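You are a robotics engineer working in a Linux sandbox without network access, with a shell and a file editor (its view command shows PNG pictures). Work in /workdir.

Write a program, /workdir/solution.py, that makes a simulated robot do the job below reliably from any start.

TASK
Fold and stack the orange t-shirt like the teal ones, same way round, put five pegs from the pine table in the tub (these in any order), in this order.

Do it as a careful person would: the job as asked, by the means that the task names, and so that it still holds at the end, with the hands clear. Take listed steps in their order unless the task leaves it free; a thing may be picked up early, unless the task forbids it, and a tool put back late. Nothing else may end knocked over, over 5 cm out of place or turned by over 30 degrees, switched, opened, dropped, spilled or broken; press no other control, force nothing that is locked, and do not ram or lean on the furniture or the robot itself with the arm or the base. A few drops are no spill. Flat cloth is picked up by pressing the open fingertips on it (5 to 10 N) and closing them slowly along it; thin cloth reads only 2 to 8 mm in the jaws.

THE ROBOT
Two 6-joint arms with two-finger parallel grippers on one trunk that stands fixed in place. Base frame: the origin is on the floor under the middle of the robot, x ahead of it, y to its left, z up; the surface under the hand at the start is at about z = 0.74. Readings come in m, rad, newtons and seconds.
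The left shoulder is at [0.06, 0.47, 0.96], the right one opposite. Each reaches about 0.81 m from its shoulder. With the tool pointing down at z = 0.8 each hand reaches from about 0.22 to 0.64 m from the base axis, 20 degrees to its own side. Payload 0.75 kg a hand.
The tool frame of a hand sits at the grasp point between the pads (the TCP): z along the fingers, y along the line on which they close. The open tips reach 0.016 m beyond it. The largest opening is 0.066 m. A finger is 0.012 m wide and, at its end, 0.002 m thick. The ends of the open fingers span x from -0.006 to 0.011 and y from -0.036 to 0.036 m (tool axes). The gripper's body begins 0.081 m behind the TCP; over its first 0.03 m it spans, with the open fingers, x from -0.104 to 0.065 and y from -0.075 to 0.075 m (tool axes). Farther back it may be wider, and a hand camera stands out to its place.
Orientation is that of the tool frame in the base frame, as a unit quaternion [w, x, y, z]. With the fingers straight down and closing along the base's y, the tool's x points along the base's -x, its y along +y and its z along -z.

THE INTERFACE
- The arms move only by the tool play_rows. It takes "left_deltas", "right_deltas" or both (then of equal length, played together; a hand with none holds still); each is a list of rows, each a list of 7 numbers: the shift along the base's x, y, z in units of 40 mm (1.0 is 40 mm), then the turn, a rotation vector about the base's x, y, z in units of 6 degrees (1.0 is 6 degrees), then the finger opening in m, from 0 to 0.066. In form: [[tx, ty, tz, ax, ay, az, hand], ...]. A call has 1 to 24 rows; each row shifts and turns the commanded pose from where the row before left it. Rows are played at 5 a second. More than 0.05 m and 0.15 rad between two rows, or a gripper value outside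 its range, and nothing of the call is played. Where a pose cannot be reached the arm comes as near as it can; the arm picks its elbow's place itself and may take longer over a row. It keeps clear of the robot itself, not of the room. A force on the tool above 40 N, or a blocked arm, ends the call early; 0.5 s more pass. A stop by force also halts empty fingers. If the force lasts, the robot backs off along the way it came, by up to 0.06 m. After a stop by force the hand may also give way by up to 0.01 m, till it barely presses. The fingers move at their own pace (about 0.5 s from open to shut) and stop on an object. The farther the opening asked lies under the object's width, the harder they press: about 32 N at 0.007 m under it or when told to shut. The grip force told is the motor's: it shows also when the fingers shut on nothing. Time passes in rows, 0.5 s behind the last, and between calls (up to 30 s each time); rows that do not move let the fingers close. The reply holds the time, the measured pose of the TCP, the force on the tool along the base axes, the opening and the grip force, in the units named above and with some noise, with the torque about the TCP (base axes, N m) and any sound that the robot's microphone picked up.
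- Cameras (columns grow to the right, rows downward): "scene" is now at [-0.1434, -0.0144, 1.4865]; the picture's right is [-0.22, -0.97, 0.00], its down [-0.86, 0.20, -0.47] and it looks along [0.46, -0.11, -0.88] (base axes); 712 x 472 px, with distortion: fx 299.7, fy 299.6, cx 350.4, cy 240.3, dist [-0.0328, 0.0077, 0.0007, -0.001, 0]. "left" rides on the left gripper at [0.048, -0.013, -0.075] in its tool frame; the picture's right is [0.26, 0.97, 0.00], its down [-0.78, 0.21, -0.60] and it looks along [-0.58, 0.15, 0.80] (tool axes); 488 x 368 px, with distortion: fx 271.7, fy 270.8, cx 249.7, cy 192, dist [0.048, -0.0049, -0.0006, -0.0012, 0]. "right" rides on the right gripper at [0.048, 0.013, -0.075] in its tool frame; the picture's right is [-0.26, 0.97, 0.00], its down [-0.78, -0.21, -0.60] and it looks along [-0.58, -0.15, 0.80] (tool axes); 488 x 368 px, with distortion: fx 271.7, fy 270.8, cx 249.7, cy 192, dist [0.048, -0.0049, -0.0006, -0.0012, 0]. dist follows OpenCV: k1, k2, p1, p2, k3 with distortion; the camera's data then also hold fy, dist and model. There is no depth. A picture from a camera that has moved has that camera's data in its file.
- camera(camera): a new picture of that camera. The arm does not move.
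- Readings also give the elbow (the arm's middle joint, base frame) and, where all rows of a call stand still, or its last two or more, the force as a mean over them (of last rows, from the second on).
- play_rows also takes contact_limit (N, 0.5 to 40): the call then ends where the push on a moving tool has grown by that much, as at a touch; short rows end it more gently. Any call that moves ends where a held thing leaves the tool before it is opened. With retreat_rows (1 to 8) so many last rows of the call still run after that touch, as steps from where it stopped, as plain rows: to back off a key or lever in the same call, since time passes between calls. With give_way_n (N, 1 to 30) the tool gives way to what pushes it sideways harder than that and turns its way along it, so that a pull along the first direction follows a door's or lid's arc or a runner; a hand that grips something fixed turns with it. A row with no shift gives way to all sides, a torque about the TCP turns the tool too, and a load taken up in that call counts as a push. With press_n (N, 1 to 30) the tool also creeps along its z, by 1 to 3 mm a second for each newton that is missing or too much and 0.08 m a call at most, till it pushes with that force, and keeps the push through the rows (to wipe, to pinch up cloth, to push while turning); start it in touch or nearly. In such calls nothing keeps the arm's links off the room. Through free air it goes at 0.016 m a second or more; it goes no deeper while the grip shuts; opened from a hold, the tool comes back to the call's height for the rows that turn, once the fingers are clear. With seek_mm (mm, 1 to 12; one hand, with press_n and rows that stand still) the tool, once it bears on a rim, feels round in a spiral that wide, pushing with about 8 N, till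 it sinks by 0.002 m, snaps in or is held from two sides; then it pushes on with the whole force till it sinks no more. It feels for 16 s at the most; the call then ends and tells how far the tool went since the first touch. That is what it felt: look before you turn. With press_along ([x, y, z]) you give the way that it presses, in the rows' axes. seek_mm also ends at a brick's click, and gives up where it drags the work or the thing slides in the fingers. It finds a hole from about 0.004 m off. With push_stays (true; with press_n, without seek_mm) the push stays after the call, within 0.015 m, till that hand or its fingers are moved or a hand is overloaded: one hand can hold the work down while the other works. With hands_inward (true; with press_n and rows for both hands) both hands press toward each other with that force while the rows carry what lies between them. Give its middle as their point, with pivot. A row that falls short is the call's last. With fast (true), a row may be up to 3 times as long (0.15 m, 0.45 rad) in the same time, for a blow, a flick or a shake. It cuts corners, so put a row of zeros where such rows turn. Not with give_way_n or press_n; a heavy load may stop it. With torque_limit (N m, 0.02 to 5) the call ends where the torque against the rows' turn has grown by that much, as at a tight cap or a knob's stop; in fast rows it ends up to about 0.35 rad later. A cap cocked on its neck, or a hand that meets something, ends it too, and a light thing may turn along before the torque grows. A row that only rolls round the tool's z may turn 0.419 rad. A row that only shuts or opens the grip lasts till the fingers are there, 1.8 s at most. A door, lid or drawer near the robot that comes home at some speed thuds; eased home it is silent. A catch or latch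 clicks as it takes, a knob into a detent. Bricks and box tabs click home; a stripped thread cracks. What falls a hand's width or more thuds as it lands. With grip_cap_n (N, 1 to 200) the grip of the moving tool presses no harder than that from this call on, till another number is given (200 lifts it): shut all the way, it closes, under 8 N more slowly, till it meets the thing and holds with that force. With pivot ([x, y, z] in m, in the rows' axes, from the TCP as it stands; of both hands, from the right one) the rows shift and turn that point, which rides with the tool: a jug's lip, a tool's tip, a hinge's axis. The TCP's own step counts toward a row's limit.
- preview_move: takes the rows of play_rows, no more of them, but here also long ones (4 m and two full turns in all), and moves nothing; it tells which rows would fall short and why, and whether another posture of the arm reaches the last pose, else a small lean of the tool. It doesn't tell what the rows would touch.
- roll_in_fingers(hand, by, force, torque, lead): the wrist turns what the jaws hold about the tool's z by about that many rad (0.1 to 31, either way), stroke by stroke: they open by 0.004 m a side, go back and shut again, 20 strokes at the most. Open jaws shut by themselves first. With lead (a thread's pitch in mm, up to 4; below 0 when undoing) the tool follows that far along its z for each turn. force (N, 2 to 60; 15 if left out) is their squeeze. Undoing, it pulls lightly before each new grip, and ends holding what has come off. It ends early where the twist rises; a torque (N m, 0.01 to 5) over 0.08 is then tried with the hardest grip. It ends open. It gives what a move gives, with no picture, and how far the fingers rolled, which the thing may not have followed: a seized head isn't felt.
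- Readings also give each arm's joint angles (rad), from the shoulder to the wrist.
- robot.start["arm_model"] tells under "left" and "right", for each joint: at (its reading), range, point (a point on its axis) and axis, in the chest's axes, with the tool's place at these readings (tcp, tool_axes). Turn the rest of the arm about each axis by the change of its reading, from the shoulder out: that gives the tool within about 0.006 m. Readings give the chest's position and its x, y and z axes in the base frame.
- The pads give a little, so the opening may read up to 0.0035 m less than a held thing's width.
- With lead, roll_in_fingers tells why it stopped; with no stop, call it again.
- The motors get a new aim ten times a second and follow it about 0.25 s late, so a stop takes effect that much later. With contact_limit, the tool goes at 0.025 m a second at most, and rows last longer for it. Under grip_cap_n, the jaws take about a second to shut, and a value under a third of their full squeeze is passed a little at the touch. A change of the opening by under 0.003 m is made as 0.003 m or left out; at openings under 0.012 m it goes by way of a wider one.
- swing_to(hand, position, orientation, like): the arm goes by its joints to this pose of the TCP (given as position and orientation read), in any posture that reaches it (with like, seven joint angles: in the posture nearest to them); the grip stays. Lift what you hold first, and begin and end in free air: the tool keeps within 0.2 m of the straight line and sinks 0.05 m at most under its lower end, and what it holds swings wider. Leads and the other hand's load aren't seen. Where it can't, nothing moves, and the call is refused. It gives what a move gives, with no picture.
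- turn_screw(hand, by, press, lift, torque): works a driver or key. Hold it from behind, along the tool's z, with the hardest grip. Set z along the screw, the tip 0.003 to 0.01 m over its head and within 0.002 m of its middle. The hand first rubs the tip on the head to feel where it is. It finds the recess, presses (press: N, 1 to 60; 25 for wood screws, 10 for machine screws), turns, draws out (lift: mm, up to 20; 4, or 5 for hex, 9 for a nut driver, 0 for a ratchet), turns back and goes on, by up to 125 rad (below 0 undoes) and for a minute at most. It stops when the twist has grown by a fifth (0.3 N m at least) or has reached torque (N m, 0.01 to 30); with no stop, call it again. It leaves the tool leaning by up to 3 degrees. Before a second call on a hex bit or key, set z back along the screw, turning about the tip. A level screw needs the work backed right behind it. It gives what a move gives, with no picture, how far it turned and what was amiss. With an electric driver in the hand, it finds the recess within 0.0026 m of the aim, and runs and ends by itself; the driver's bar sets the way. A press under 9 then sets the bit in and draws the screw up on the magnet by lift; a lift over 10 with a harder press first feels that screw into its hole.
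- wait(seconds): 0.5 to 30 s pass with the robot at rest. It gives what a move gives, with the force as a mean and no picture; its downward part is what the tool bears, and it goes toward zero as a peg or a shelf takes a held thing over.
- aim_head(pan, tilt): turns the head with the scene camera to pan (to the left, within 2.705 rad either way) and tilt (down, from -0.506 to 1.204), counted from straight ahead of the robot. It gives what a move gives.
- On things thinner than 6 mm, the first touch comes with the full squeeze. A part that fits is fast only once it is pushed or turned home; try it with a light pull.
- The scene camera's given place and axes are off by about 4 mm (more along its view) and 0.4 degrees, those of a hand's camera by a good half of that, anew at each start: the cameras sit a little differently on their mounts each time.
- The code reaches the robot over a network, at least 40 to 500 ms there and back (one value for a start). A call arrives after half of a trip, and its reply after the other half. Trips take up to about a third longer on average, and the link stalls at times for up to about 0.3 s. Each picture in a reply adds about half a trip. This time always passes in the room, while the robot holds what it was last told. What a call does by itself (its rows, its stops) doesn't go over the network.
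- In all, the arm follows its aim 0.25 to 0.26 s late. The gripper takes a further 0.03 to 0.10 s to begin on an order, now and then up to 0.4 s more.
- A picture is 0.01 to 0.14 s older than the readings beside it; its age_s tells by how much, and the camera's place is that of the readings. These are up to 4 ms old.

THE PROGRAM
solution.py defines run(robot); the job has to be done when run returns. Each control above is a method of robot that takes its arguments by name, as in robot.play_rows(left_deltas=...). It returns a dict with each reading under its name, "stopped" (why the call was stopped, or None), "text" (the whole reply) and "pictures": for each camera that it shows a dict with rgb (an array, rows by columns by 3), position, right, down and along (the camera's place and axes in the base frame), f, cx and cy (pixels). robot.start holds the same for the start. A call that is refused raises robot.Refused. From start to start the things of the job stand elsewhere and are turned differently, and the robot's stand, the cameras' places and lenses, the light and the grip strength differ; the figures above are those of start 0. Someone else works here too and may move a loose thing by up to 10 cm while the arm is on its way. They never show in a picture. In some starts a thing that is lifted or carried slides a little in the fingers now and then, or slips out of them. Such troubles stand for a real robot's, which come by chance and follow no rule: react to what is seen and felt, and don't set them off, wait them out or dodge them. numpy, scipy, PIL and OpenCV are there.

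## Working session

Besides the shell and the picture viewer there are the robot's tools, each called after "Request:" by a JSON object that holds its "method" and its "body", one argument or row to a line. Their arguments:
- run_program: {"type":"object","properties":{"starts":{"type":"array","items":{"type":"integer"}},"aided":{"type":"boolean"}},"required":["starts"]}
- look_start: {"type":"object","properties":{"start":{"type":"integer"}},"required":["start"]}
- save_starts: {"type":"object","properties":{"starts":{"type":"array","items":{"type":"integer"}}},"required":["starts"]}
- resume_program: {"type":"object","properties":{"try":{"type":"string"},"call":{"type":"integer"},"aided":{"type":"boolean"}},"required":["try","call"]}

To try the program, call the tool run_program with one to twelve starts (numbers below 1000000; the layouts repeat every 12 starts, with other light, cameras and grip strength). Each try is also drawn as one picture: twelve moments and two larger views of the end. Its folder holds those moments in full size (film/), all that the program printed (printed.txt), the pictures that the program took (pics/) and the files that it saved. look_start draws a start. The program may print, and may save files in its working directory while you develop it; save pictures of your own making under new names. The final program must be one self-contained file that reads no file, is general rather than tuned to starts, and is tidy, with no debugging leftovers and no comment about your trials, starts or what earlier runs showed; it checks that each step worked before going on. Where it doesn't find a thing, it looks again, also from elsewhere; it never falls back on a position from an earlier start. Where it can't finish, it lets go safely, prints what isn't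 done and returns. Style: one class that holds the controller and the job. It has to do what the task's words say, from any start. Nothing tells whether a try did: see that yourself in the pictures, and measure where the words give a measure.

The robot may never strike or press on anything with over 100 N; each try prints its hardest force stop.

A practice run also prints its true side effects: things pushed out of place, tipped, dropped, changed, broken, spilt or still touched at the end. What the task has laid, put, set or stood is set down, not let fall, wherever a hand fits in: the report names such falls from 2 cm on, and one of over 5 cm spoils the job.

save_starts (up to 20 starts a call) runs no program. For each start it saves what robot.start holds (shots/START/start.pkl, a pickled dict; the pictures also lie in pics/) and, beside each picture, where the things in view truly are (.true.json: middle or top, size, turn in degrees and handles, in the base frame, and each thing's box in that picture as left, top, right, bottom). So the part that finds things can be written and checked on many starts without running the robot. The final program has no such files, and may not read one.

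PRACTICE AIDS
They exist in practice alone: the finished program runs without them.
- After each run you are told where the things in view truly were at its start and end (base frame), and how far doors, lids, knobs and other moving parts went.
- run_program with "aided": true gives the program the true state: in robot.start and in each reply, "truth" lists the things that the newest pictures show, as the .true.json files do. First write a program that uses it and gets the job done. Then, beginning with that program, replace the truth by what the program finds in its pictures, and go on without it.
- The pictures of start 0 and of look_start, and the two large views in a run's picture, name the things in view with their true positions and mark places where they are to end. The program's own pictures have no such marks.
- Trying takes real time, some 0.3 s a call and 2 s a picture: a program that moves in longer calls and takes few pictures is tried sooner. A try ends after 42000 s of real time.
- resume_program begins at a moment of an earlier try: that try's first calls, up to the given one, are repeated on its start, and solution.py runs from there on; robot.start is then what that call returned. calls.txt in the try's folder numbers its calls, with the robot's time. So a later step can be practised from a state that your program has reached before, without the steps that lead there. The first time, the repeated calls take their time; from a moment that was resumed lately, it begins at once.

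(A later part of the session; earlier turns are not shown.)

```bash
cd /workdir; cat dev/b_shirt_S.py; cat src/v12.py; cat src/z_dev.py; cat mk.py; cat dry.py
```

```text
    # ------------------------------------------------------------------ cloth handling

    def pinch(self, grips, force=9):
        """Presses open fingers on the cloth and shuts them. Returns where each hand found its place.

        A grip holds: point, height, facing, lean, width, inward (toward the finger that stays put),
        and outline with its heights (a piece of the cloth's edge to aim by). None if that isn't there.
        """
        def above(grip, rise, offset=0j):
            return (xyz(grip['point'] + offset, grip['height'] + rise), tool(grip['facing'], grip['lean']), grip['width'])

        low = {hand: grip['heights'][1] + 0.02 for hand, grip in grips.items()}
        self.move({hand: [self.aim(hand, g['point'], 0.15, g['facing'], g['width'], g['lean']),
                          above(g, low[hand] + 0.04), above(g, low[hand])] for hand, g in grips.items()})
        offsets = {hand: self.peek(hand, 'orange', g['outline'], g['heights']) for hand, g in grips.items()}
        if None in offsets.values():
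            return None
        if max(map(abs, offsets.values())) > 0.004:
            self.move({hand: [above(g, low[hand] + 0.012, offsets[hand]), above(g, low[hand] - 0.004, offsets[hand])]
                       for hand, g in grips.items()})
        self.press({hand: (g['point'] + offsets[hand], g['height']) for hand, g in grips.items()}, force)
        paths = {}
        for hand, grip in grips.items():
            tip, rotation, width = self.command[hand]
            across = rotation.apply([0, 1, 0])
            across *= np.sign(dot(flat(across), grip['inward'])) * width / 2 * grip['anchor']
            paths[hand] = [(tip + f * across, rotation, width * (1 - f)) for f in (0.2, 0.4, 0.6, 0.8, 1, 1, 1, 1)]
            if not grip['anchor']:
                paths[hand] = [(tip, rotation, 0)]
        self.move(paths)
        return offsets

    def let_go(self, *hands, opening=0.03):
        """Opens the fingers and draws them back along their length."""
        self.move({hand: [self.shifted(hand, opening=opening)] for hand in hands})
        paths = {}
        for hand in hands:
            tip, rotation, _ = self.command[hand]
            paths[hand] = [(tip - rotation.apply([0, 0, 0.06]), rotation, opening)]
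        self.move(paths, 0.025)

    def slide(self, start, goal, facing, turn, width, height):
        """Drags cloth over the table under the pressed fingertips of the right hand."""
        lean = self.lean_for('right', max(start, goal, key=lambda z: abs(z - SHOULDER['right'])), (-0.02, 0.06))
        self.go('right', self.aim('right', start, 0.15, facing, width, lean),
                *[(xyz(start, height + rise), tool(facing, lean), width) for rise in (0.07, 0.035)])
        self.press({'right': (start, height)}, 4)
        self.go('right', (xyz(goal, self.command['right'][0][2] - TABLE), tool(facing * turn, lean), width),
                step=0.015, press_n=4, press_along=[0, 0, -1])
        tip, rotation, _ = self.command['right']
        tip = np.r_[tip[:2], self.measured('right')[0][2] - 4 / self.stiffness('right', goal) - 0.004]
        self.command['right'] = (tip, rotation, width)
        self.go('right', self.lifted('right', 0.07))

    # ------------------------------------------------------------------ the shirt

    def survey(self):
        self.park(*HANDS)
        return self.photo('scene')

    def find(self, view, name, corners, heights, slack=lambda points, normals: [], near=None):
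        """Searches the table for an outline, or the neighbourhood of a frame, and fits it there."""
        if near is None:
            turns, points = np.arange(-48, 49, 6), self.grid(0.52 - 0.15j, 0.36, 0.7, 0.006)
        else:
            middle = place(near, (corners.real.min() + corners.real.max()) / 2)
            turns, points = np.degrees(np.angle(near[1])) + np.arange(-28, 29, 4), self.grid(middle, 0.36, 0.4, 0.006)
        frame, cover = self.search(view, name, corners, np.mean(heights), np.radians(turns), points)
        frame, sizes, match = self.fit(view, name, frame, corners, heights, slack)
        return frame, sizes, cover, match

    def find_shirt(self, view, done):
        """The frame of the shirt, of which the sides in `done` are folded in."""
        halves = [folded(0) if side in done else FLAT for side in (1, -1)]

        def slack(points, normals):
            on = [(normals.imag * side > 0.99) & (side in done) for side in (1, -1)]
            if len(done) < 2:
                return [on[1], on[1] * (1 - points.real / CORNER)]
            return [on[0] | on[1], (on[0] | on[1]) * (1 - points.real / CORNER), normals.real < -0.99]

        return self.find(view, 'orange', both_sides(*halves), (0.003, 0.008 if done else 0.004), slack)

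    def cuff_grip(self, frame, side):
        V = self.V
        inward = mirror(0.5 - 0.866j, side)
        point = place(frame, mirror((CUFF_LOW + CUFF_HIGH) / 2, side) + inward * (V['w'] / 2 + V['in']))
        facing = frame[1] * inward * 1j * side
        return dict(point=point, height=0.002, facing=facing, width=V['w'], inward=frame[1] * inward, anchor=V['anchor'],
                    lean=self.lean_for('right', point, (-0.015, 0.06), along=facing), heights=(0.003, 0.003),
                    outline=place(frame, half([0.2 + HEM, ARMPIT, CUFF_LOW, CUFF_HIGH], side)))

    def fold_side(self, frame, side):
        """Pinches a cuff and lays that side of the shirt over its back."""
        V = self.V
        grip = self.cuff_grip(frame, side)
        offsets = self.pinch({'right': grip})
        if offsets is None or self.opening('right') < 0.0012:
            self.let_go('right')
            return False
        frame = (frame[0] + offsets['right'], frame[1])
        held = local(frame, grip['point'] + offsets['right'] + grip['inward'] * grip['width'] / 2)
        goal = place(frame, np.conj(held) + 2j * side * V['line'] + V['du'] + (0 if V['anchor'] else 0.008j * side))
        start, over = flat(self.command['right'][0]), -1j * side * frame[1]
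        top, end = V['hf'] * (abs(held.imag) - V['line']), V['end'][side > 0]
        turn = np.angle(frame[1] ** 2 / grip['facing'] ** 2)
        path = [(xyz(start, 0.012), self.command['right'][1], 0)]
        for f in np.linspace(0, 1, 12)[1:]:
            point = start + (goal - start) * (f / 2 + (1 - np.cos(np.pi * f)) / 4)
            height = 0.012 + (end - 0.012) * f + (top - (0.012 + end) / 2) * np.sin(np.pi * f)
            path.append(self.aim('right', point, height, grip['facing'] * np.exp(1j * turn * f), 0,
                                 grip['lean'] * (1 - f) - over * V['lean'] * f))
        carried = self.go('right', *path, step=0.047)
        self.go('right', self.shifted('right', up=0.7 * np.clip(self.lag('right')[2], -0.012, 0.012), opening=V['ro']))
        sweep = V['sweep'] * over * np.exp(1j * side * V['sdir'])
        facing, height = grip['facing'] * np.exp(1j * turn), self.command['right'][0][2] - TABLE
        self.go('right', self.aim('right', goal + sweep, height + 0.004, facing, V['ro'], -over * V['lean']),
                self.aim('right', goal + 1.1 * sweep, height + 0.045, facing, V['ro'], -over * V['lean']), step=0.025)
        return carried

    def shift_shirt(self, frame, goal, how):
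        if how == 'two':
            for at, pivot in ((0.36, 0.10), (0.10, 0.36)):
                start, target = place(frame, at), place(goal, at)
                direction = unit((target - place(frame, pivot)) / (at - pivot))
                self.slide(start, target, frame[1] * 1j, direction / frame[1], 0.02, 0.006)
                frame = (target - direction * at, direction)
        else:
            self.slide(place(frame, how), place(goal, how), frame[1] * 1j, goal[1] / frame[1], OPEN, 0.004)

    def hem_grip(self, frame, hand, corner):
        V, side = self.V, SIDE[hand]
        facing = frame[1] * -1j * side * np.exp(-1j * side * V['diag'])
        inward = facing * 1j * side
        point = place(frame, corner + mirror(0.003 - 0.003j, side) + mirror(0.707 - 0.707j, side) * (V['hL'] - V['hw'] / 2))
        edge = corner.real + 1j * abs(corner.imag)
        return dict(point=point, height=0.004, facing=facing, width=V['hw'], inward=inward, anchor=V['hanchor'],
                    lean=self.lean_for(hand, point, (-0.015, 0.07), 0.44 * facing, along=facing), heights=(0.005, 0.01),
                    outline=place(frame, half([corner.real + 0.02j, edge, edge + 0.07], side)))

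    def hem_shift(self, frame):
        """The frame at which the left hand reaches both the hem and the place where it is laid."""
        origin, direction = frame
        for _ in range(40):
            laid = origin + direction * (self.V['collar'] - origin.real) / direction.real + direction * (-0.03 + 0.07j)
            if abs(origin + direction * (0.015 + 0.08j) - SHOULDER['left']) < 0.655 and abs(laid - SHOULDER['left']) < 0.695:
                break
            origin += 0.005j
        if origin == frame[0] and origin.real > 0.2:
            return None
        return complex(max(origin.real, 0.24), origin.imag), direction

    def fold_hem(self, frame, sizes):
        """Both hands take the hem, draw the shirt nearer and lay the hem on the shoulders."""
        V = self.V
        wide, taper, longer = sizes
        grips = {hand: self.hem_grip(frame, hand, mirror(-np.clip(longer, -0.02, 0.01) + 1j * (HALF_WIDTH + wide + taper), SIDE[hand]))
                 for hand in HANDS}
        offsets = self.pinch(grips)
        if offsets is None or min(map(self.opening, HANDS)) < 0.0008:
            self.let_go(*HANDS)
            return None
        held = {hand: local(frame, flat(self.command[hand][0])) for hand in HANDS}
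        spread = (held['left'] - held['right']).imag / 2 - V['slack']

        def both(frame, u, height, f):
            poses = {}
            for hand, grip in grips.items():
                side = SIDE[hand]
                facing = grip['facing'] * np.exp(1j * side * f * (V['diag'] + V['diag1']))
                poses[hand] = self.aim(hand, place(frame, u + 1j * side * spread), height, facing, 0,
                                       grip['lean'] * (1 - f) - 0.38j * side * frame[1] * f)
            return poses

        def carry(*stops):
            return self.move({hand: [stop[hand] for stop in stops] for hand in HANDS}, 0.03)

        back = (V['hx'] - frame[0].real) / frame[1].real
        top = np.interp(V['collar'] - V['hx'], [0.22, 0.25, 0.305, 0.33], [0.28, 0.25, 0.22, 0.2])
        first = {hand: (xyz(flat(self.command[hand][0]), 0.03), self.command[hand][1], 0) for hand in HANDS}
        good = carry(first, both(frame, max(back, 0.01), 0.13, 0.1), both(frame, back, top, 0.3))
        frame = (place(frame, back + V['collar'] - V['hx'] - NECK.real), frame[1])
        good = good and carry(both(frame, 0.215, 0.19, 0.6), both(frame, 0.29, 0.1, 1))
        shoulders = both_sides(folded(0.36))[1:-1]
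        found, _, match = self.fit(self.photo('scene'), 'orange', frame, shoulders, (0.004, 0.008),
                                   lambda points, normals: [np.abs(normals.imag) > 0.99])
        self.note('collar', frame, found, match)
        if match > 0.3:
            frame = (place(found, NECK) - frame[1] * NECK, frame[1])
        good = good and carry(both(frame, 0.355, 0.065, 1))
        for hand in HANDS:
            self.peek(hand, 'orange', place(frame, half([0.39 + 1j * (HALF_WIDTH + wide), CORNER + 1j * (HALF_WIDTH + wide), NECK_SIDE, NECK], SIDE[hand])), (0.004, 0.008))
        good = good and carry(both(frame, V['ue'], 0.026, 1))
        self.let_go(*HANDS, opening=0.025)
        return frame

    def find_packet(self, view, near, base=0.0):
        return self.find(view, 'orange', both_sides(folded(NECK_SIDE.real - LENGTH)), (base + 0.008, base + 0.02), packet_slack, near)

    def find_pile(self, view, near=None):
        return self.find(view, 'teal', both_sides(folded(NECK_SIDE.real - LENGTH)), (0.008, 0.034), packet_slack, near)

    def turn_onto_pile(self, frame, sizes, pile):
        """Takes the folded shirt by its left edge and turns it over, like a page, onto the pile."""
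        V = self.V
        half_width = HALF_WIDTH + sizes[0]
        right = -1j * frame[1]
        for deeper in (0, 0.006, 0.012):
            point = place(frame, MIDDLE + V['tu'] + 1j * (half_width - V['tL'] - deeper + (V['tw'] + deeper) / 2))
            grip = dict(point=point, height=0.003 + V['tw'] / 2 * np.sin(V['scoop']), facing=frame[1], width=V['tw'] + deeper, inward=right,
                        anchor=V['tanchor'], lean=self.lean_for('right', point, (-0.015, 0.08), right * V['scoop'], frame[1]),
                        outline=place(frame, MIDDLE + np.array([-0.08, 0.05]) + 1j * half_width), heights=(0.008, 0.025))
            offsets = self.pinch({'right': grip}, 11)
            if offsets is None:
                return False
            start = flat(self.command['right'][0])
            self.go('right', (xyz(start, 0.015), self.command['right'][1], 0))
            if self.opening('right') > 0.0041:
                break
            self.let_go('right', opening=0.05)

        def over_pile(across, height, lean):
            return self.aim('right', place(pile, MIDDLE + V['tu'] + 1j * across), height, pile[1], 0, 1j * pile[1] * lean)

        turning = [self.aim('right', start + right * V['rad'] * (1 - np.cos(a)), 0.015 + V['rad'] * np.sin(a), frame[1], 0,
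                            grip['lean'] * np.cos(a)) for a in np.radians([18, 36, 54, 72, 90])]
        if V['path'] == 'low':
            stages = [[self.aim('right', start + right * d, h, frame[1], 0) for d, h in ((0.03, 0.06), (0.06, 0.085), (0.1, 0.1))],
                      [over_pile(0.2, 0.125, 0.3)], [over_pile(0.05, 0.125, V['el'])]]
        elif V['path'] == 'brush':
            stages = [turning, [self.aim('right', start + right * V['rad'], 0.22, frame[1], 0), over_pile(0.17, 0.21, V['el'])],
                      [over_pile(0.1, 0.19, V['el']), over_pile(0.04, 0.17, V['el']), over_pile(-0.02, 0.125, V['el'])]]
        else:
            stages = [turning, [self.aim('right', start + right * V['rad'], 0.25, frame[1], 0), over_pile(0.11, 0.25, V['el'])],
                      [over_pile(0.08, 0.225, V['el']), over_pile(0.03, 0.19, V['el']), over_pile(-0.025, 0.135, V['el'])]]
        for stage in stages:
            self.go('right', *stage, step=0.03)
            self.note('carry')
        self.go('right', over_pile(-0.075, 0.068, V['el']), step=0.03)
        self.note('laid')
        self.let_go('right', opening=0.035)
        return True

    def shirt(self):
        V = self.V
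        self.state = self.robot.aim_head(pan=-0.2, tilt=0.92)
        view = self.survey()
        pile = self.find_pile(view)[0]
        frame = self.find_shirt(view, ())[0]
        self.note('start', frame)
        if V['how'] == 'pre' and self.hem_shift(frame):
            goal = self.hem_shift(frame)
            self.shift_shirt(frame, (goal[0] - 0.02j, goal[1]), 0.245 + 0.06j)
            frame = self.find_shirt(self.survey(), ())[0]
            self.note('slid', frame)
        for side, done in ((-1, (-1,)), (1, (-1, 1))):
            goal = frame
            while abs(self.cuff_grip(goal, side)['point'] - SHOULDER['right']) > 0.695:
                goal = (goal[0] - (0.005 if goal[0].real > 0.235 else 0.005j), goal[1])
            if abs(goal[0] - frame[0]) > 0.007:
                self.shift_shirt(frame, goal, 0.245 - 0.01j)
                frame = self.find_shirt(self.survey(), done[:-1])[0]
                self.note('slid', frame)
            for _ in range(3):
                if self.fold_side(frame, side):
                    break
                frame = self.find_shirt(self.survey(), done[:-1])[0]
            frame, sizes, _, _ = self.find_shirt(self.survey(), done)
            self.note('side', frame)
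        self.note('strip', frame)
        goal = self.hem_shift(frame)
        if goal:
            self.shift_shirt(frame, goal, 0.26 if V['how'] == 'pre' else V['how'])
            frame, sizes, _, _ = self.find_shirt(self.survey(), done)
            self.note('slid', frame)
        for _ in range(3):
            laid = self.fold_hem(frame, sizes)
            view = self.survey()
            if laid:
                break
            frame, sizes, _, _ = self.find_shirt(view, done)
        else:
            return False
        frame, sizes, _, _ = self.find_packet(view, laid)
        pile = self.find_pile(view)[0]
        self.note('packet', frame)
        before = self.find_pile(self.watch('right', place(pile, MIDDLE), PILE_TOP, 0.38, pile[1]), pile)
        self.turn_onto_pile(frame, sizes, pile)
        view = self.survey()
        self.find_packet(view, pile, PILE_TOP)
        self.find_packet(self.watch('right', place(pile, MIDDLE), PILE_TOP, 0.38, pile[1]), pile, PILE_TOP)
        self.note('end', pile)
D = np.radians
BASE = {'w': 0.036, 'in': 0.003, **dict(anchor=1, line=0.099, du=0.018, hf=0.55, end=(0.016, 0.026), lean=D(35), ro=0.012, sweep=0.055, sdir=0.3,
        how=0.26, diag=D(38), diag1=D(45), hw=0.045, hL=0.035, hanchor=1, slack=0.0, collar=0.47, hx=0.19, ue=0.405,
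        tu=0, tL=0.035, tw=0.05, scoop=D(8), tanchor=1, rad=0.15, el=D(35), path='brush')}
STARTS = [0, 1, 2, 3, 4, 5, 7, 8, 9, 10, 11, 12]
def variant(n):
    k = STARTS.index(n); V = {}
    V.update([{}, dict(anchor=0), dict(end=(0.016, 0.034)), dict(lean=D(48), end=(0.018, 0.026))][k % 4])
    V.update({0: dict(how=0.26), 1: dict(how='two'), 7: dict(how='two'), 8: dict(how='pre'), 12: dict(how=0.29), 11: dict(how='pre')}.get(n, {}))
    V.update([{}, dict(hanchor=0)][k // 6])
    V.update([dict(path='brush'), dict(path='low'), dict(path='land')][k % 3])
    V.update([dict(tanchor=1), dict(tanchor=0, scoop=D(3))][k // 3 % 2])
    return V


import time
LOG = open('log.txt', 'w')
def say(*a): print(*a, file=LOG, flush=True)
def cz(z, k=3): return f'({z.real:.{k}f},{z.imag:.{k}f})'
def cf(f): return f'{cz(f[0])}@{np.degrees(np.angle(f[1])):.1f}'
class Spy:
    def __init__(s, robot): s.robot, s.start, s.Refused, s.n, s.truth, s.files = robot, robot.start, robot.Refused, 0, {}, {}
    def __getattr__(s, name):
        def call(*a, **k):
            if name != 'preview_move': s.n += 1
            r = getattr(s.robot, name)(*a, **k)
            for t in r.get('truth') or []:
                s.truth[t['name'] + ('2' if t['name'].startswith('folded') and t['centre'][2] > 0.76 else '')] = t
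            return r
        return call
class Dev(Job):
    V = {}
    def move(s, paths, step=0.04, **o):
        import sys
        ok = super().move(paths, step, **o); f = sys._getframe(1)
        while f.f_code.co_name in ('go', 'carry', '<lambda>'): f = f.f_back
        for h in paths:
            r = s.state; z = s.measured(h)[1].apply([0, 0, 1])
            say(f"{f.f_code.co_name:9.9s} #{s.robot.n} t={r['time_s']:.0f} {h[0]} tip={np.round(s.measured(h)[0]-[0,0,TABLE],3).tolist()} lag={np.round(s.lag(h)*1e3).astype(int).tolist()} L={np.degrees(np.arccos(-z[2])):.0f} F={np.round(r[h+'_contact_force']).astype(int).tolist()} o={r[h+'_opening']*1e3:.1f} g={r[h+'_gripper_force']:.0f} {r['stopped'] or ''}".replace(', ', ','))
        for l in s.state['text'].split('\n'):
            if 'short' in l or 'sound' in l or 'heard' in l: say('   !!', l[:200])
        return ok
    def peek(s, hand, name, *a, **k):
        e = super().peek(hand, name, *a, **k); say('   PEEK', f'#{s.robot.n}', hand, name, None if e is None else cz(e * 1e3, 1)); return e
    def find(s, view, name, *a, **k):
        r = super().find(view, name, *a, **k); say('   FIND', f'#{s.robot.n}', view['camera'], name, cf(r[0]), 'mid', cz(place(r[0], MIDDLE)), np.round(r[1] * 1e3).tolist(), round(r[2], 2), round(r[3], 2)); return r
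    def note(s, tag, frame=None, *more):
        if tag == 'carry': s.photo('left'); return
        if frame is None: say('   NOTE', f'#{s.robot.n}', tag); return
        if tag in ('top', 'mid'):
            say('   SNAP', tag, s.robot.n + 1, cf(frame))
            for c in ('scene', 'left', 'right'): s.photo(c)
        t = s.robot.truth.get('orange t-shirt')
        uv = lambda p: cz(local(frame, complex(*p[:2])))[:-1] + f',{p[2]-TABLE:.3f})'
        if t: say('   SHIRT', tag, 'own', *map(uv, t['own_corners']), 'neck', uv(t['neck']), f"top {t['top_z']-TABLE:.3f} mid", uv(t['centre']))
        if tag == 'top':
            if not t: return frame
            c = [complex(*p[:2]) for p in t['own_corners']]; d = unit(c[2] - c[3]) * -1j
            return complex(*t['neck'][:2]) - d * 0.437, d
        if tag == 'end':
            if t: say('   CORNERS', *map(uv, t['corners']))
            for k, t in s.robot.truth.items():
                if k.startswith('folded'): say('   PILE', t['centre'], t['yaw'] + 90)
        if tag in ('halved', 'packet'):
            say('   SNAP', tag, s.robot.n + 2, cf(frame))
            s.watch('right', place(frame, MIDDLE), 0.01, 0.44 if tag == 'halved' else 0.36, frame[1])
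        if tag == 'packet': s.go('left', s.aim('left', 0.40 + 0.10j, 0.2, -1j, OPEN, -0.6j))
def run(robot):
    n = START.get(tuple(robot.start['right_position']))
    job = Dev(Spy(robot)); job.V = variant(n); say(n, job.V); job.V = {**BASE, **job.V}
    job.run() if hasattr(job, 'run') and not job.V.get('only') else getattr(job, job.V.get('only', 'shirt'))()
import sys,glob,pickle,os
c='dev/starts.pkl'
S=pickle.load(open(c,'rb')) if os.path.exists(c) else {}
for f in glob.glob('shots/*/start.pkl'):
    n=int(f.split('/')[1])
    if n not in S.values(): S[tuple(pickle.load(open(f,'rb'))['right_position'])]=n
pickle.dump(S,open(c,'wb'))
parts=sorted(glob.glob('src/[a-d]_*.py'))+['src/z_dev.py','src/'+sys.argv[1]]
open('solution.py','w').write(''.join(open(a).read() for a in parts)+f'\nSTART={S!r}\n')
compile(open('solution.py').read(),'s','exec')
# dry run against a fake robot: catches code errors and row-limit / reach problems
import sys,pickle,numpy as np,os
from scipy.spatial.transform import Rotation as Rot
src=open('solution.py').read(); os.chdir('/tmp')
class Fake:
    class Refused(Exception): pass
    def __init__(s,n): s.start=pickle.load(open(f'/workdir/shots/{n}/start.pkl','rb')); s.r=dict(s.start); s.rows=0
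    def play_rows(s,**k):
        s.r=dict(s.r)
        for h in ('left','right'):
            rows=k.get(h+'_deltas')
            if rows is None: continue
            assert 1<=len(rows)<=24; s.rows+=len(rows)
            p=np.array(s.r[h+'_position']); q=s.r[h+'_orientation']; R=Rot.from_quat([*q[1:],q[0]])
            for r in rows:
                d=np.array(r[:3])*0.04; a=np.array(r[3:6])*np.radians(6); assert np.linalg.norm(d)<=0.05 and np.linalg.norm(a)<=0.15 and 0<=r[6]<=0.066,r
                p=p+d; R=Rot.from_rotvec(a)*R
                w=p-R.apply([0,0,0.1997])-[0.06,0.47*(1 if h=='left' else -1),0.96]; n=np.linalg.norm(w)
                if n>0.6 or np.arccos(w[2]/n)-np.arccos((0.3059**2+n*n-0.2999**2)/(2*0.3059*n))>1.415: print('   reach',h,p.round(3),n.round(3),sys._getframe(4).f_code.co_name,sys._getframe(5).f_code.co_name)
            q=R.as_quat(); s.r.update({h+'_position':p.tolist(),h+'_orientation':[q[3],*q[:3]],h+'_opening':max(r[6],s.thick),h+'_contact_force':[0,0,14]})
        return s.r
    thick=0.012
    def preview_move(s,**k): return dict(text='every row is in reach')
    def camera(s,camera): return s.start
    def __getattr__(s,n): return lambda **k: s.r
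for n in map(int,sys.argv[1].split(',')):
    g={}; exec(src,g); f=Fake(n)
    g['Job'].peek=lambda *a,**k: 0.002+0j
    g['run'](f); print(n,'rows',f.rows)
```

```bash
cd /workdir; cat src/b_shirt.py; cat src/v13.py; cat src/c_pegs.py
```

```text
    # ------------------------------------------------------------------ cloth handling

    def pinch(self, grips, force=9):
        """Presses open fingers on the cloth and shuts them. Returns where each hand found its place.

        A grip holds: point, height, facing, lean, width, inward (toward the finger that stays put),
        and outline with its heights (a piece of the cloth's edge to aim by). None if that isn't there.
        """
        def above(grip, rise, offset=0j):
            return (xyz(grip['point'] + offset, grip['height'] + rise), tool(grip['facing'], grip['lean']), grip['width'])

        low = {hand: grip['heights'][1] + 0.02 for hand, grip in grips.items()}
        self.move({hand: [self.aim(hand, g['point'], 0.15, g['facing'], g['width'], g['lean']),
                          above(g, low[hand] + 0.04), above(g, low[hand])] for hand, g in grips.items()})
        offsets = {hand: self.peek(hand, 'orange', g['outline'], g['heights']) for hand, g in grips.items()}
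        if None in offsets.values():
            return None
        if max(map(abs, offsets.values())) > 0.004:
            self.move({hand: [above(g, low[hand] + 0.012, offsets[hand]), above(g, low[hand] - 0.004, offsets[hand])]
                       for hand, g in grips.items()})
        self.press({hand: (g['point'] + offsets[hand], g['height']) for hand, g in grips.items()}, force)
        paths = {}
        for hand, grip in grips.items():
            tip, rotation, width = self.command[hand]
            across = rotation.apply([0, 1, 0])
            across *= np.sign(dot(flat(across), grip['inward'])) * width / 2 * grip['anchor']
            paths[hand] = [(tip + f * across, rotation, width * (1 - f)) for f in (0.2, 0.4, 0.6, 0.8, 1, 1, 1, 1)]
            if not grip['anchor']:
                paths[hand] = [(tip, rotation, 0)]
        self.move(paths)
        return offsets

    def let_go(self, *hands, opening=0.03):
        """Opens the fingers and draws them back along their length."""
        self.move({hand: [self.shifted(hand, opening=opening)] for hand in hands})
        paths = {}
        for hand in hands:
            tip, rotation, _ = self.command[hand]
            paths[hand] = [(tip - rotation.apply([0, 0, 0.06]), rotation, opening)]
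        self.move(paths, 0.025)

    def slide(self, start, goal, facing, turn, width, height):
        """Drags cloth over the table under the pressed fingertips of the right hand."""
        lean = self.lean_for('right', max(start, goal, key=lambda z: abs(z - SHOULDER['right'])), (-0.02, 0.06))
        self.go('right', self.aim('right', start, 0.15, facing, width, lean),
                *[(xyz(start, height + rise), tool(facing, lean), width) for rise in (0.07, 0.035)])
        self.press({'right': (start, height)}, 4)
        self.go('right', (xyz(goal, self.command['right'][0][2] - TABLE), tool(facing * turn, lean), width),
                step=0.015, press_n=4, press_along=[0, 0, -1])
        tip, rotation, _ = self.command['right']
        tip = np.r_[tip[:2], self.measured('right')[0][2] - 4 / self.stiffness('right', goal) - 0.004]
        self.command['right'] = (tip, rotation, width)
        self.go('right', self.lifted('right', 0.07))

    # ------------------------------------------------------------------ the shirt

    def survey(self):
        self.park(*HANDS)
        return self.photo('scene')

    def find(self, view, name, corners, heights, slack=lambda points, normals: [], near=None):
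        """Searches the table for an outline, or the neighbourhood of a frame, and fits it there."""
        if near is None:
            turns, points = np.arange(-48, 49, 6), self.grid(0.52 - 0.15j, 0.36, 0.7, 0.006)
        else:
            middle = place(near, (corners.real.min() + corners.real.max()) / 2)
            turns, points = np.degrees(np.angle(near[1])) + np.arange(-28, 29, 4), self.grid(middle, 0.36, 0.4, 0.006)
        frame, cover = self.search(self.mask(view, name, points, np.mean(heights)), points, corners, np.radians(turns))
        frame, sizes, match = self.fit(view, name, frame, corners, heights, slack)
        return frame, sizes, cover, match

    def find_shirt(self, view, folds, near=None):
        """The frame of the shirt after that many of its folds: hem, left side, right side."""
        left, right = [(FLAT, FLAT), (HALVED, HALVED), (PACKET, HALVED), (PACKET, PACKET)][folds]

        def slack(points, normals):
            crease = (normals.real < -0.99) * (folds > 0)
            sides = [(normals.imag * side > 0.99) * (folds > needed) for side, needed in ((1, 1), (-1, 2))]
            return [crease, crease * points.imag / HALF_WIDTH, *sides]

        return self.find(view, 'orange', both_sides(left, right), (0.003 + 0.002 * folds, 0.004 + 0.004 * folds), slack, near)

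    def find_pile(self, view, near=None):
        return self.find(view, 'teal', both_sides(PACKET), (0.008, 0.034), packet_slack, near)

    def hem_grip(self, frame, hand):
        """A pinch at a corner of the hem, as near to it as the robot's body lets the hand come."""
        V, side = self.V, SIDE[hand]
        facing = frame[1] * -1j * side * np.exp(-1j * side * V['diag'])
        inward = facing * 1j * side
        for up in np.arange(0, 0.05, 0.005):
            point = place(frame, mirror(HEM + up + V['hin'], side)) + inward * V['hw'] / 2
            lean = self.lean_for(hand, point, (-0.015, 0.07), V['hlean'] * facing, along=facing)
            if self.possible(hand, *[(xyz(point - 0.006, h), tool(facing, lean), V['hw']) for h in (0.15, -0.012)]):
                break
        self.note(f'hem {hand} up {up}')
        return dict(point=point, height=0.002, facing=facing, width=V['hw'], inward=inward, anchor=0, lean=lean,
                    heights=(0.003, 0.003), outline=place(frame, half([HEM - 0.07j, HEM, HEM + 0.08], side)))

    def drawn_in(self, frame):
        """Where the shirt has to lie for the left hand to reach its shoulder."""
        origin, direction = frame
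        origin += direction * (self.V['collar'] - place(frame, NECK).real) / direction.real
        while abs(origin + direction * (0.4 + 0.15j) - SHOULDER['left']) > self.V['lr']:
            origin += 0.005j * direction
        return origin, direction

    def fold_hem(self, frame):
        """Both hands take the hem, draw the shirt nearer and lay the hem on the shoulders."""
        V = self.V
        grips = {hand: self.hem_grip(frame, hand) for hand in HANDS}
        offsets = self.pinch(grips)
        if offsets is None or min(map(self.opening, HANDS)) < 0.0008:
            self.let_go(*HANDS)
            return None
        held = {hand: local(frame, grip['point']) for hand, grip in grips.items()}

        def both(frame, u, height, f):
            poses = {}
            for hand, grip in grips.items():
                side = SIDE[hand]
                along = u + (held[hand].real - 0.02) * (1 - 2 * f)
                point = place(frame, along + 1j * (held[hand].imag + side * V['taut']))
                poses[hand] = self.aim(hand, point, height, grip['facing'] * np.exp(1j * side * f * V['yaw']), 0,
                                       grip['lean'] * (1 - f))
            return poses

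        def carry(*stops):
            return self.move({hand: [stop[hand] for stop in stops] for hand in HANDS}, 0.03)

        goal = self.drawn_in(frame)
        back = (V['hx'] - goal[0].real) / goal[1].real
        top = np.interp(V['collar'] - V['hx'], [0.22, 0.25, 0.305, 0.33], [0.28, 0.25, 0.22, 0.2])
        first = {hand: (xyz(flat(self.command[hand][0]), 0.03), self.command[hand][1], 0) for hand in HANDS}
        good = carry(first, both(goal, back + 0.01, 0.11, 0), both(goal, back, top, 0))
        self.settle(*HANDS)
        frame = self.note('top', goal)
        good = good and carry(both(frame, 0.215, 0.19, 0.5), both(frame, 0.29, 0.12, 1), both(frame, 0.34, 0.08, 1))
        self.note('mid', frame)
        good = good and carry(both(frame, V['ue'], 0.026, 1))
        self.settle(*HANDS)
        self.let_go(*HANDS, opening=0.025)
        return frame

    def cuff_grip(self, frame, side):
        V = self.V
        inward = mirror(0.5 - 0.866j, side)
        point = place(frame, mirror(CUFF_LOW + V['at'][side > 0] * (CUFF_HIGH - CUFF_LOW), side) + inward * (V['w'] / 2 + V['in']))
        facing = frame[1] * inward * 1j * side
        return dict(point=point, height=0.002, facing=facing, width=V['w'], inward=frame[1] * inward, anchor=1,
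                    lean=self.lean_for('right', point, (-0.015, 0.06), along=facing), heights=(0.003, 0.003),
                    outline=place(frame, half([ARMPIT, CUFF_LOW, CUFF_HIGH, (CUFF_HIGH + SEAM) / 2], side)))

    def fold_side(self, frame, side):
        """Pinches a cuff and lays that side of the shirt over its back."""
        V = self.V
        grip = self.cuff_grip(frame, side)
        offsets = self.pinch({'right': grip})
        if offsets is None or self.opening('right') < 0.0012:
            self.let_go('right')
            return False
        line = V['line'][side > 0]
        held = local(frame, grip['point'] + offsets['right'] + grip['inward'] * grip['width'] / 2)
        goal = place(frame, np.conj(held) + 2j * side * line + V['du'])
        start, over = flat(self.command['right'][0]), -1j * side * frame[1]
        top, end = V['hf'] * (abs(held.imag) - line), V['end'][side > 0]
        turn = np.angle(frame[1] ** 2 / grip['facing'] ** 2)
        path = [(xyz(start, 0.012), self.command['right'][1], 0)]
        for f in np.linspace(0, 1, 12)[1:]:
            point = start + (goal - start) * (f / 2 + (1 - np.cos(np.pi * f)) / 4)
            height = 0.012 + (end - 0.012) * f + (top - (0.012 + end) / 2) * np.sin(np.pi * f)
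            path.append(self.aim('right', point, height, grip['facing'] * np.exp(1j * turn * f), 0,
                                 grip['lean'] * (1 - f) - over * V['lean'] * f))
        carried = self.go('right', *path, step=0.047)
        self.go('right', self.shifted('right', up=0.7 * np.clip(self.lag('right')[2], -0.012, 0.012), opening=V['ro']))
        sweep = V['sweep'] * over * np.exp(1j * side * V['sdir'])
        facing, height = grip['facing'] * np.exp(1j * turn), self.command['right'][0][2] - TABLE
        self.go('right', self.aim('right', goal + sweep, height + 0.004, facing, V['ro'], -over * V['lean']),
                self.aim('right', goal + 1.1 * sweep, height + 0.045, facing, V['ro'], -over * V['lean']), step=0.025)
        return carried

    def turn_onto_pile(self, frame, sizes, pile):
        """Takes the folded shirt by its left edge and turns it over, like a page, onto the pile."""
        V = self.V
        half_width = HALF_WIDTH + sizes[2]
        right = -1j * frame[1]
        point = place(frame, MIDDLE + V['tu'] + 1j * (half_width - V['tL'] + V['tw'] / 2))
        grip = dict(point=point, height=0.003 + V['tw'] / 2 * np.sin(V['scoop']), facing=frame[1], width=V['tw'], inward=right,
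                    anchor=V['tanchor'], lean=self.lean_for('right', point, (-0.015, 0.08), right * V['scoop'], frame[1]),
                    outline=place(frame, MIDDLE + np.array([-0.08, 0.05]) + 1j * half_width), heights=(0.008, 0.025))
        if self.pinch({'right': grip}, 11) is None:
            return False
        start = flat(self.command['right'][0])
        self.go('right', (xyz(start, 0.015), self.command['right'][1], 0))

        def over_pile(across, height, lean):
            return self.aim('right', place(pile, MIDDLE + V['tu'] + 1j * across), height, pile[1], 0, 1j * pile[1] * lean)

        turning = [self.aim('right', start + right * V['rad'] * (1 - np.cos(a)), 0.015 + V['rad'] * np.sin(a), frame[1], 0,
                            grip['lean'] * np.cos(a)) for a in np.radians([18, 36, 54, 72, 90])]
        if V['path'] == 'low':
            stages = [[self.aim('right', start + right * d, h, frame[1], 0) for d, h in ((0.03, 0.06), (0.06, 0.085), (0.1, 0.1))],
                      [over_pile(0.2, 0.125, 0.3)], [over_pile(0.05, 0.125, V['el'])]]
        elif V['path'] == 'brush':
            stages = [turning, [over_pile(0.2, 0.18, 0.3), over_pile(0.13, 0.2, V['el'])],
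                      [over_pile(0.08, 0.19, V['el']), over_pile(0.03, 0.17, V['el']), over_pile(-0.025, 0.125, V['el'])]]
        else:
            stages = [turning, [self.aim('right', start + right * V['rad'], 0.23, frame[1], 0), over_pile(0.1, 0.23, V['el'])],
                      [over_pile(0.08, 0.21, V['el']), over_pile(0.03, 0.185, V['el']), over_pile(-0.025, 0.135, V['el'])]]
        for stage in stages:
            self.go('right', *stage, step=0.03)
            self.note('carry')
        self.go('right', over_pile(-0.08, 0.066, V['el']), step=0.03)
        self.let_go('right', opening=0.035)
        return True

    def shirt(self):
        self.state = self.robot.aim_head(pan=-0.2, tilt=0.92)
        view = self.survey()
        frame = self.find_shirt(view, 0)[0]
        if self.clear_pegs(view, frame):
            frame = self.find_shirt(self.survey(), 0)[0]
        self.note('start', frame)
        for _ in range(3):
            laid = self.fold_hem(frame)
            view = self.survey()
            if laid:
                break
            frame = self.find_shirt(view, 0)[0]
        else:
            return False
        frame, sizes, _, _ = self.find_shirt(view, 1, laid)
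        self.note('halved', frame)
        for folds, side in ((2, 1), (3, -1)):
            for _ in range(3):
                if self.fold_side(frame, side):
                    break
                frame = self.find_shirt(self.survey(), folds - 1, frame)[0]
            view = self.survey()
            frame, sizes, _, _ = self.find_shirt(view, folds, frame)
            self.note('side' if folds == 2 else 'packet', frame)
        pile = self.find_pile(view)[0]
        self.find_pile(self.watch('right', place(pile, MIDDLE), PILE_TOP, 0.38, pile[1]), pile)
        self.turn_onto_pile(frame, sizes, pile)
        self.find(self.survey(), 'orange', both_sides(PACKET), (0.05, 0.062), packet_slack, pile)
        self.find(self.watch('right', place(pile, MIDDLE), PILE_TOP, 0.38, pile[1]), 'orange', both_sides(PACKET), (0.05, 0.062), packet_slack, pile)
        self.note('end', pile)
D = np.radians
BASE = {'w': 0.036, 'in': 0.003, **dict(at=(0.8, 0.65), line=(0.088, 0.1), du=0.004, hf=0.6, end=(0.038, 0.032), lean=D(35), ro=0.012, sweep=0.045, sdir=0.3,
        diag=D(45), hw=0.036, hin=0.007-0.007j, hlean=D(15), taut=0.0, yaw=D(70), collar=0.48, hx=0.19, ue=0.39, lr=0.66,
        tu=0.003, tL=0.04, tw=0.055, scoop=D(8), tanchor=1, rad=0.145, el=D(35), path='brush')}
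STARTS = [0, 1, 2, 3, 4, 5, 7, 8, 9, 10, 11, 6]
def variant(n):
    k = STARTS.index(n); V = {}
    V.update([{}, dict(diag=D(15), hin=0.004-0.008j, yaw=D(30)), dict(yaw=0, hw=0.042), dict(diag=D(25), hin=0.004-0.008j, yaw=D(60), taut=0.006)][k % 4])
    V.update([dict(path='brush'), dict(path='low'), dict(path='land')][k % 3])
    V.update([{}, dict(tL=0.05, tw=0.064)][k // 6])
    return V

    # ------------------------------------------------------------------ the pegs

    def find_pegs(self, view, centre=0.52 + 0.1j, half_x=0.36, half_y=0.75, pitch=0.002):
        """The frames of the pegs that the picture shows around a place, the nearest to it first."""
        points = self.grid(centre, half_x, half_y, pitch)
        mask = (self.mask(view, 'blue', points, PEG_HEIGHT * 0.6) > 0).astype(np.uint8)
        mask = cv2.morphologyEx(mask, cv2.MORPH_CLOSE, np.ones((int(0.006 / pitch),) * 2))
        count, labels = cv2.connectedComponents(mask)
        pegs = []
        for blob in (points[labels == k] for k in range(1, count)):
            if not 0.0004 < len(blob) * pitch ** 2 < 0.007:
                continue
            direction = np.sqrt(unit(((blob - blob.mean()) ** 2).sum()))
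            own = local((blob.mean(), direction), blob)
            low, high = np.percentile(own.real, [1, 99])
            if high - low > 0.4 * PEG_LENGTH:
                pegs.append((blob.mean() + direction * (low + high) / 2, direction))
        return sorted(pegs, key=lambda peg: abs(peg[0] - centre))

    def find_tub(self, view, centre=0.52 + 0.1j, half_x=0.36, half_y=0.75):
        points = self.grid(centre, half_x, half_y, 0.005)
        frame, cover = self.search(self.mask(view, 'white', points, TUB_HEIGHT / 2), points, 1.15 * TUB,
                                   np.radians(np.arange(0, 90, 10)), 6)
        frame, _, match = self.fit(view, 'white', frame, TUB, (0.0, TUB_HEIGHT))
        return frame, cover, match

    def take_peg(self, peg):
        """Picks up the peg at or near this frame with the left hand and lifts it. False if it didn't."""
        def over(height, opening):
            facing = peg[1] * np.sign(dot(peg[1], peg[0] - SHOULDER['left']))
            return xyz(peg[0], height), tool(facing, self.lean_for('left', peg[0], (-0.01, 0.06))), opening

        self.go('left', self.lifted('left', 0.12), over(0.12, OPEN), step=0.045)
        for _ in range(4):
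            self.go('left', over(0.075, OPEN), over(0.05, OPEN))
            seen = self.find_pegs(self.photo('left'), peg[0], 0.15, 0.15, 0.001)
            self.note(f'peg {len(seen)} {seen and np.round((seen[0][0] - peg[0]) * 1000)}')
            if not seen:
                return False
            moved, peg = abs(seen[0][0] - peg[0]), seen[0]
            if moved < 0.022:
                break
        tilt = abs(over(0, 0)[1].apply([0, 1, 0])[2])
        opening = 0.05 - 0.02 * tilt
        self.go('left', over(0.055, opening), over(0.032, opening))
        self.press({'left': (peg[0], tilt * opening / 2)}, 2)
        self.go('left', self.shifted('left', up=-0.4 * tilt * opening / 2, opening=0))
        gripped = self.holds_peg()
        self.go('left', self.shifted('left', up=0.03, opening=0 if gripped else opening), step=0.03)
        self.go('left', self.lifted('left', 0.1))
        return gripped and self.holds_peg()

    def holds_peg(self):
        return self.command['left'][2] == 0 and 0.005 < self.opening('left') < 0.03

    def set_peg(self, point, facing, height):
        """Lowers the peg from above a place till it touches or is nearly down, and lets go."""
        lean = self.lean_for('left', point, (0.0, 0.07))
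        self.go('left', *[(xyz(point, h), tool(facing, lean), 0) for h in (0.085, height + 0.028)])
        self.go('left', (xyz(point, height) + self.lag('left'), tool(facing, lean), 0), contact_limit=7)
        self.let_go('left', opening=self.opening('left') + 0.012)

    def clear_pegs(self, view, frame):
        """Sets aside the pegs that lie where the left sleeve will pass. Returns how many."""
        edge = CUFF_HIGH.imag + local(frame, self.drawn_in(frame)[0]).imag + 0.025
        for count in range(8):
            pegs = self.find_pegs(view)
            ends = [local(frame, place(peg, np.array([-0.5, 0.5]) * PEG_LENGTH)) for peg in pegs]
            near = [peg for peg, end in zip(pegs, ends) if ((end.imag < edge) & (end.real < 0.4)).any()]
            if not near:
                break
            spots = self.grid(0.41 + 0.3j, 0.13, 0.2, 0.01).ravel()
            spots = spots[(local(frame, spots).imag > edge + 0.07) & (abs(spots - SHOULDER['left']) < 0.55)]
            room = np.min([abs(spots - peg[0]) for peg in pegs] + [abs(spots - self.find_tub(view)[0][0]) - 0.07], axis=0)
            spot = spots[np.argmax(np.minimum(room, 0.12) - 0.02 * abs(spots - near[0][0]))]
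            if self.take_peg(near[0]):
                self.set_peg(spot, unit(spot - SHOULDER['left']), 0.004)
            view = self.survey()
        return count

    def pegs(self):
        stored = 0
        for _ in range(12):
            view = self.survey()
            tub, cover, match = self.find_tub(view)
            self.note(f'scene tub {tub[0]:.3f} {cover:.2f} {match:.2f}')
            if cover < 0.25 or tub[0].imag < -0.1:
                break
            loose = [peg for peg in self.find_pegs(view) if max(abs(local(tub, peg[0]).real), abs(local(tub, peg[0]).imag)) > 0.065]
            if not loose:
                break
            if not self.take_peg(min(loose, key=lambda peg: abs(peg[0] - SHOULDER['left']))):
                continue
            outward = tub[1] * 1j ** round(np.angle((tub[0] - SHOULDER['left']) / tub[1]) / (np.pi / 2))
            facing = max(1j * outward, -1j * outward, key=lambda way: dot(way, tub[0] - SHOULDER['left']))
            self.go('left', self.aim('left', tub[0], 0.11, facing, 0), step=0.045)
            near, cover, match = self.find_tub(self.photo('left'), tub[0], 0.2, 0.2)
            self.note(f'tub {np.round((near[0] - tub[0]) * 1000)} {cover:.2f} {match:.2f}')
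            if match > 0.3:
                tub = near
            slot = (0.028, 0.004, -0.018, 0.016, -0.006)[min(stored, 4)]
            self.set_peg(tub[0] + outward * slot, facing, 0.012)
            stored += 1

    def run(self):
        self.shirt()
        self.pegs()
```

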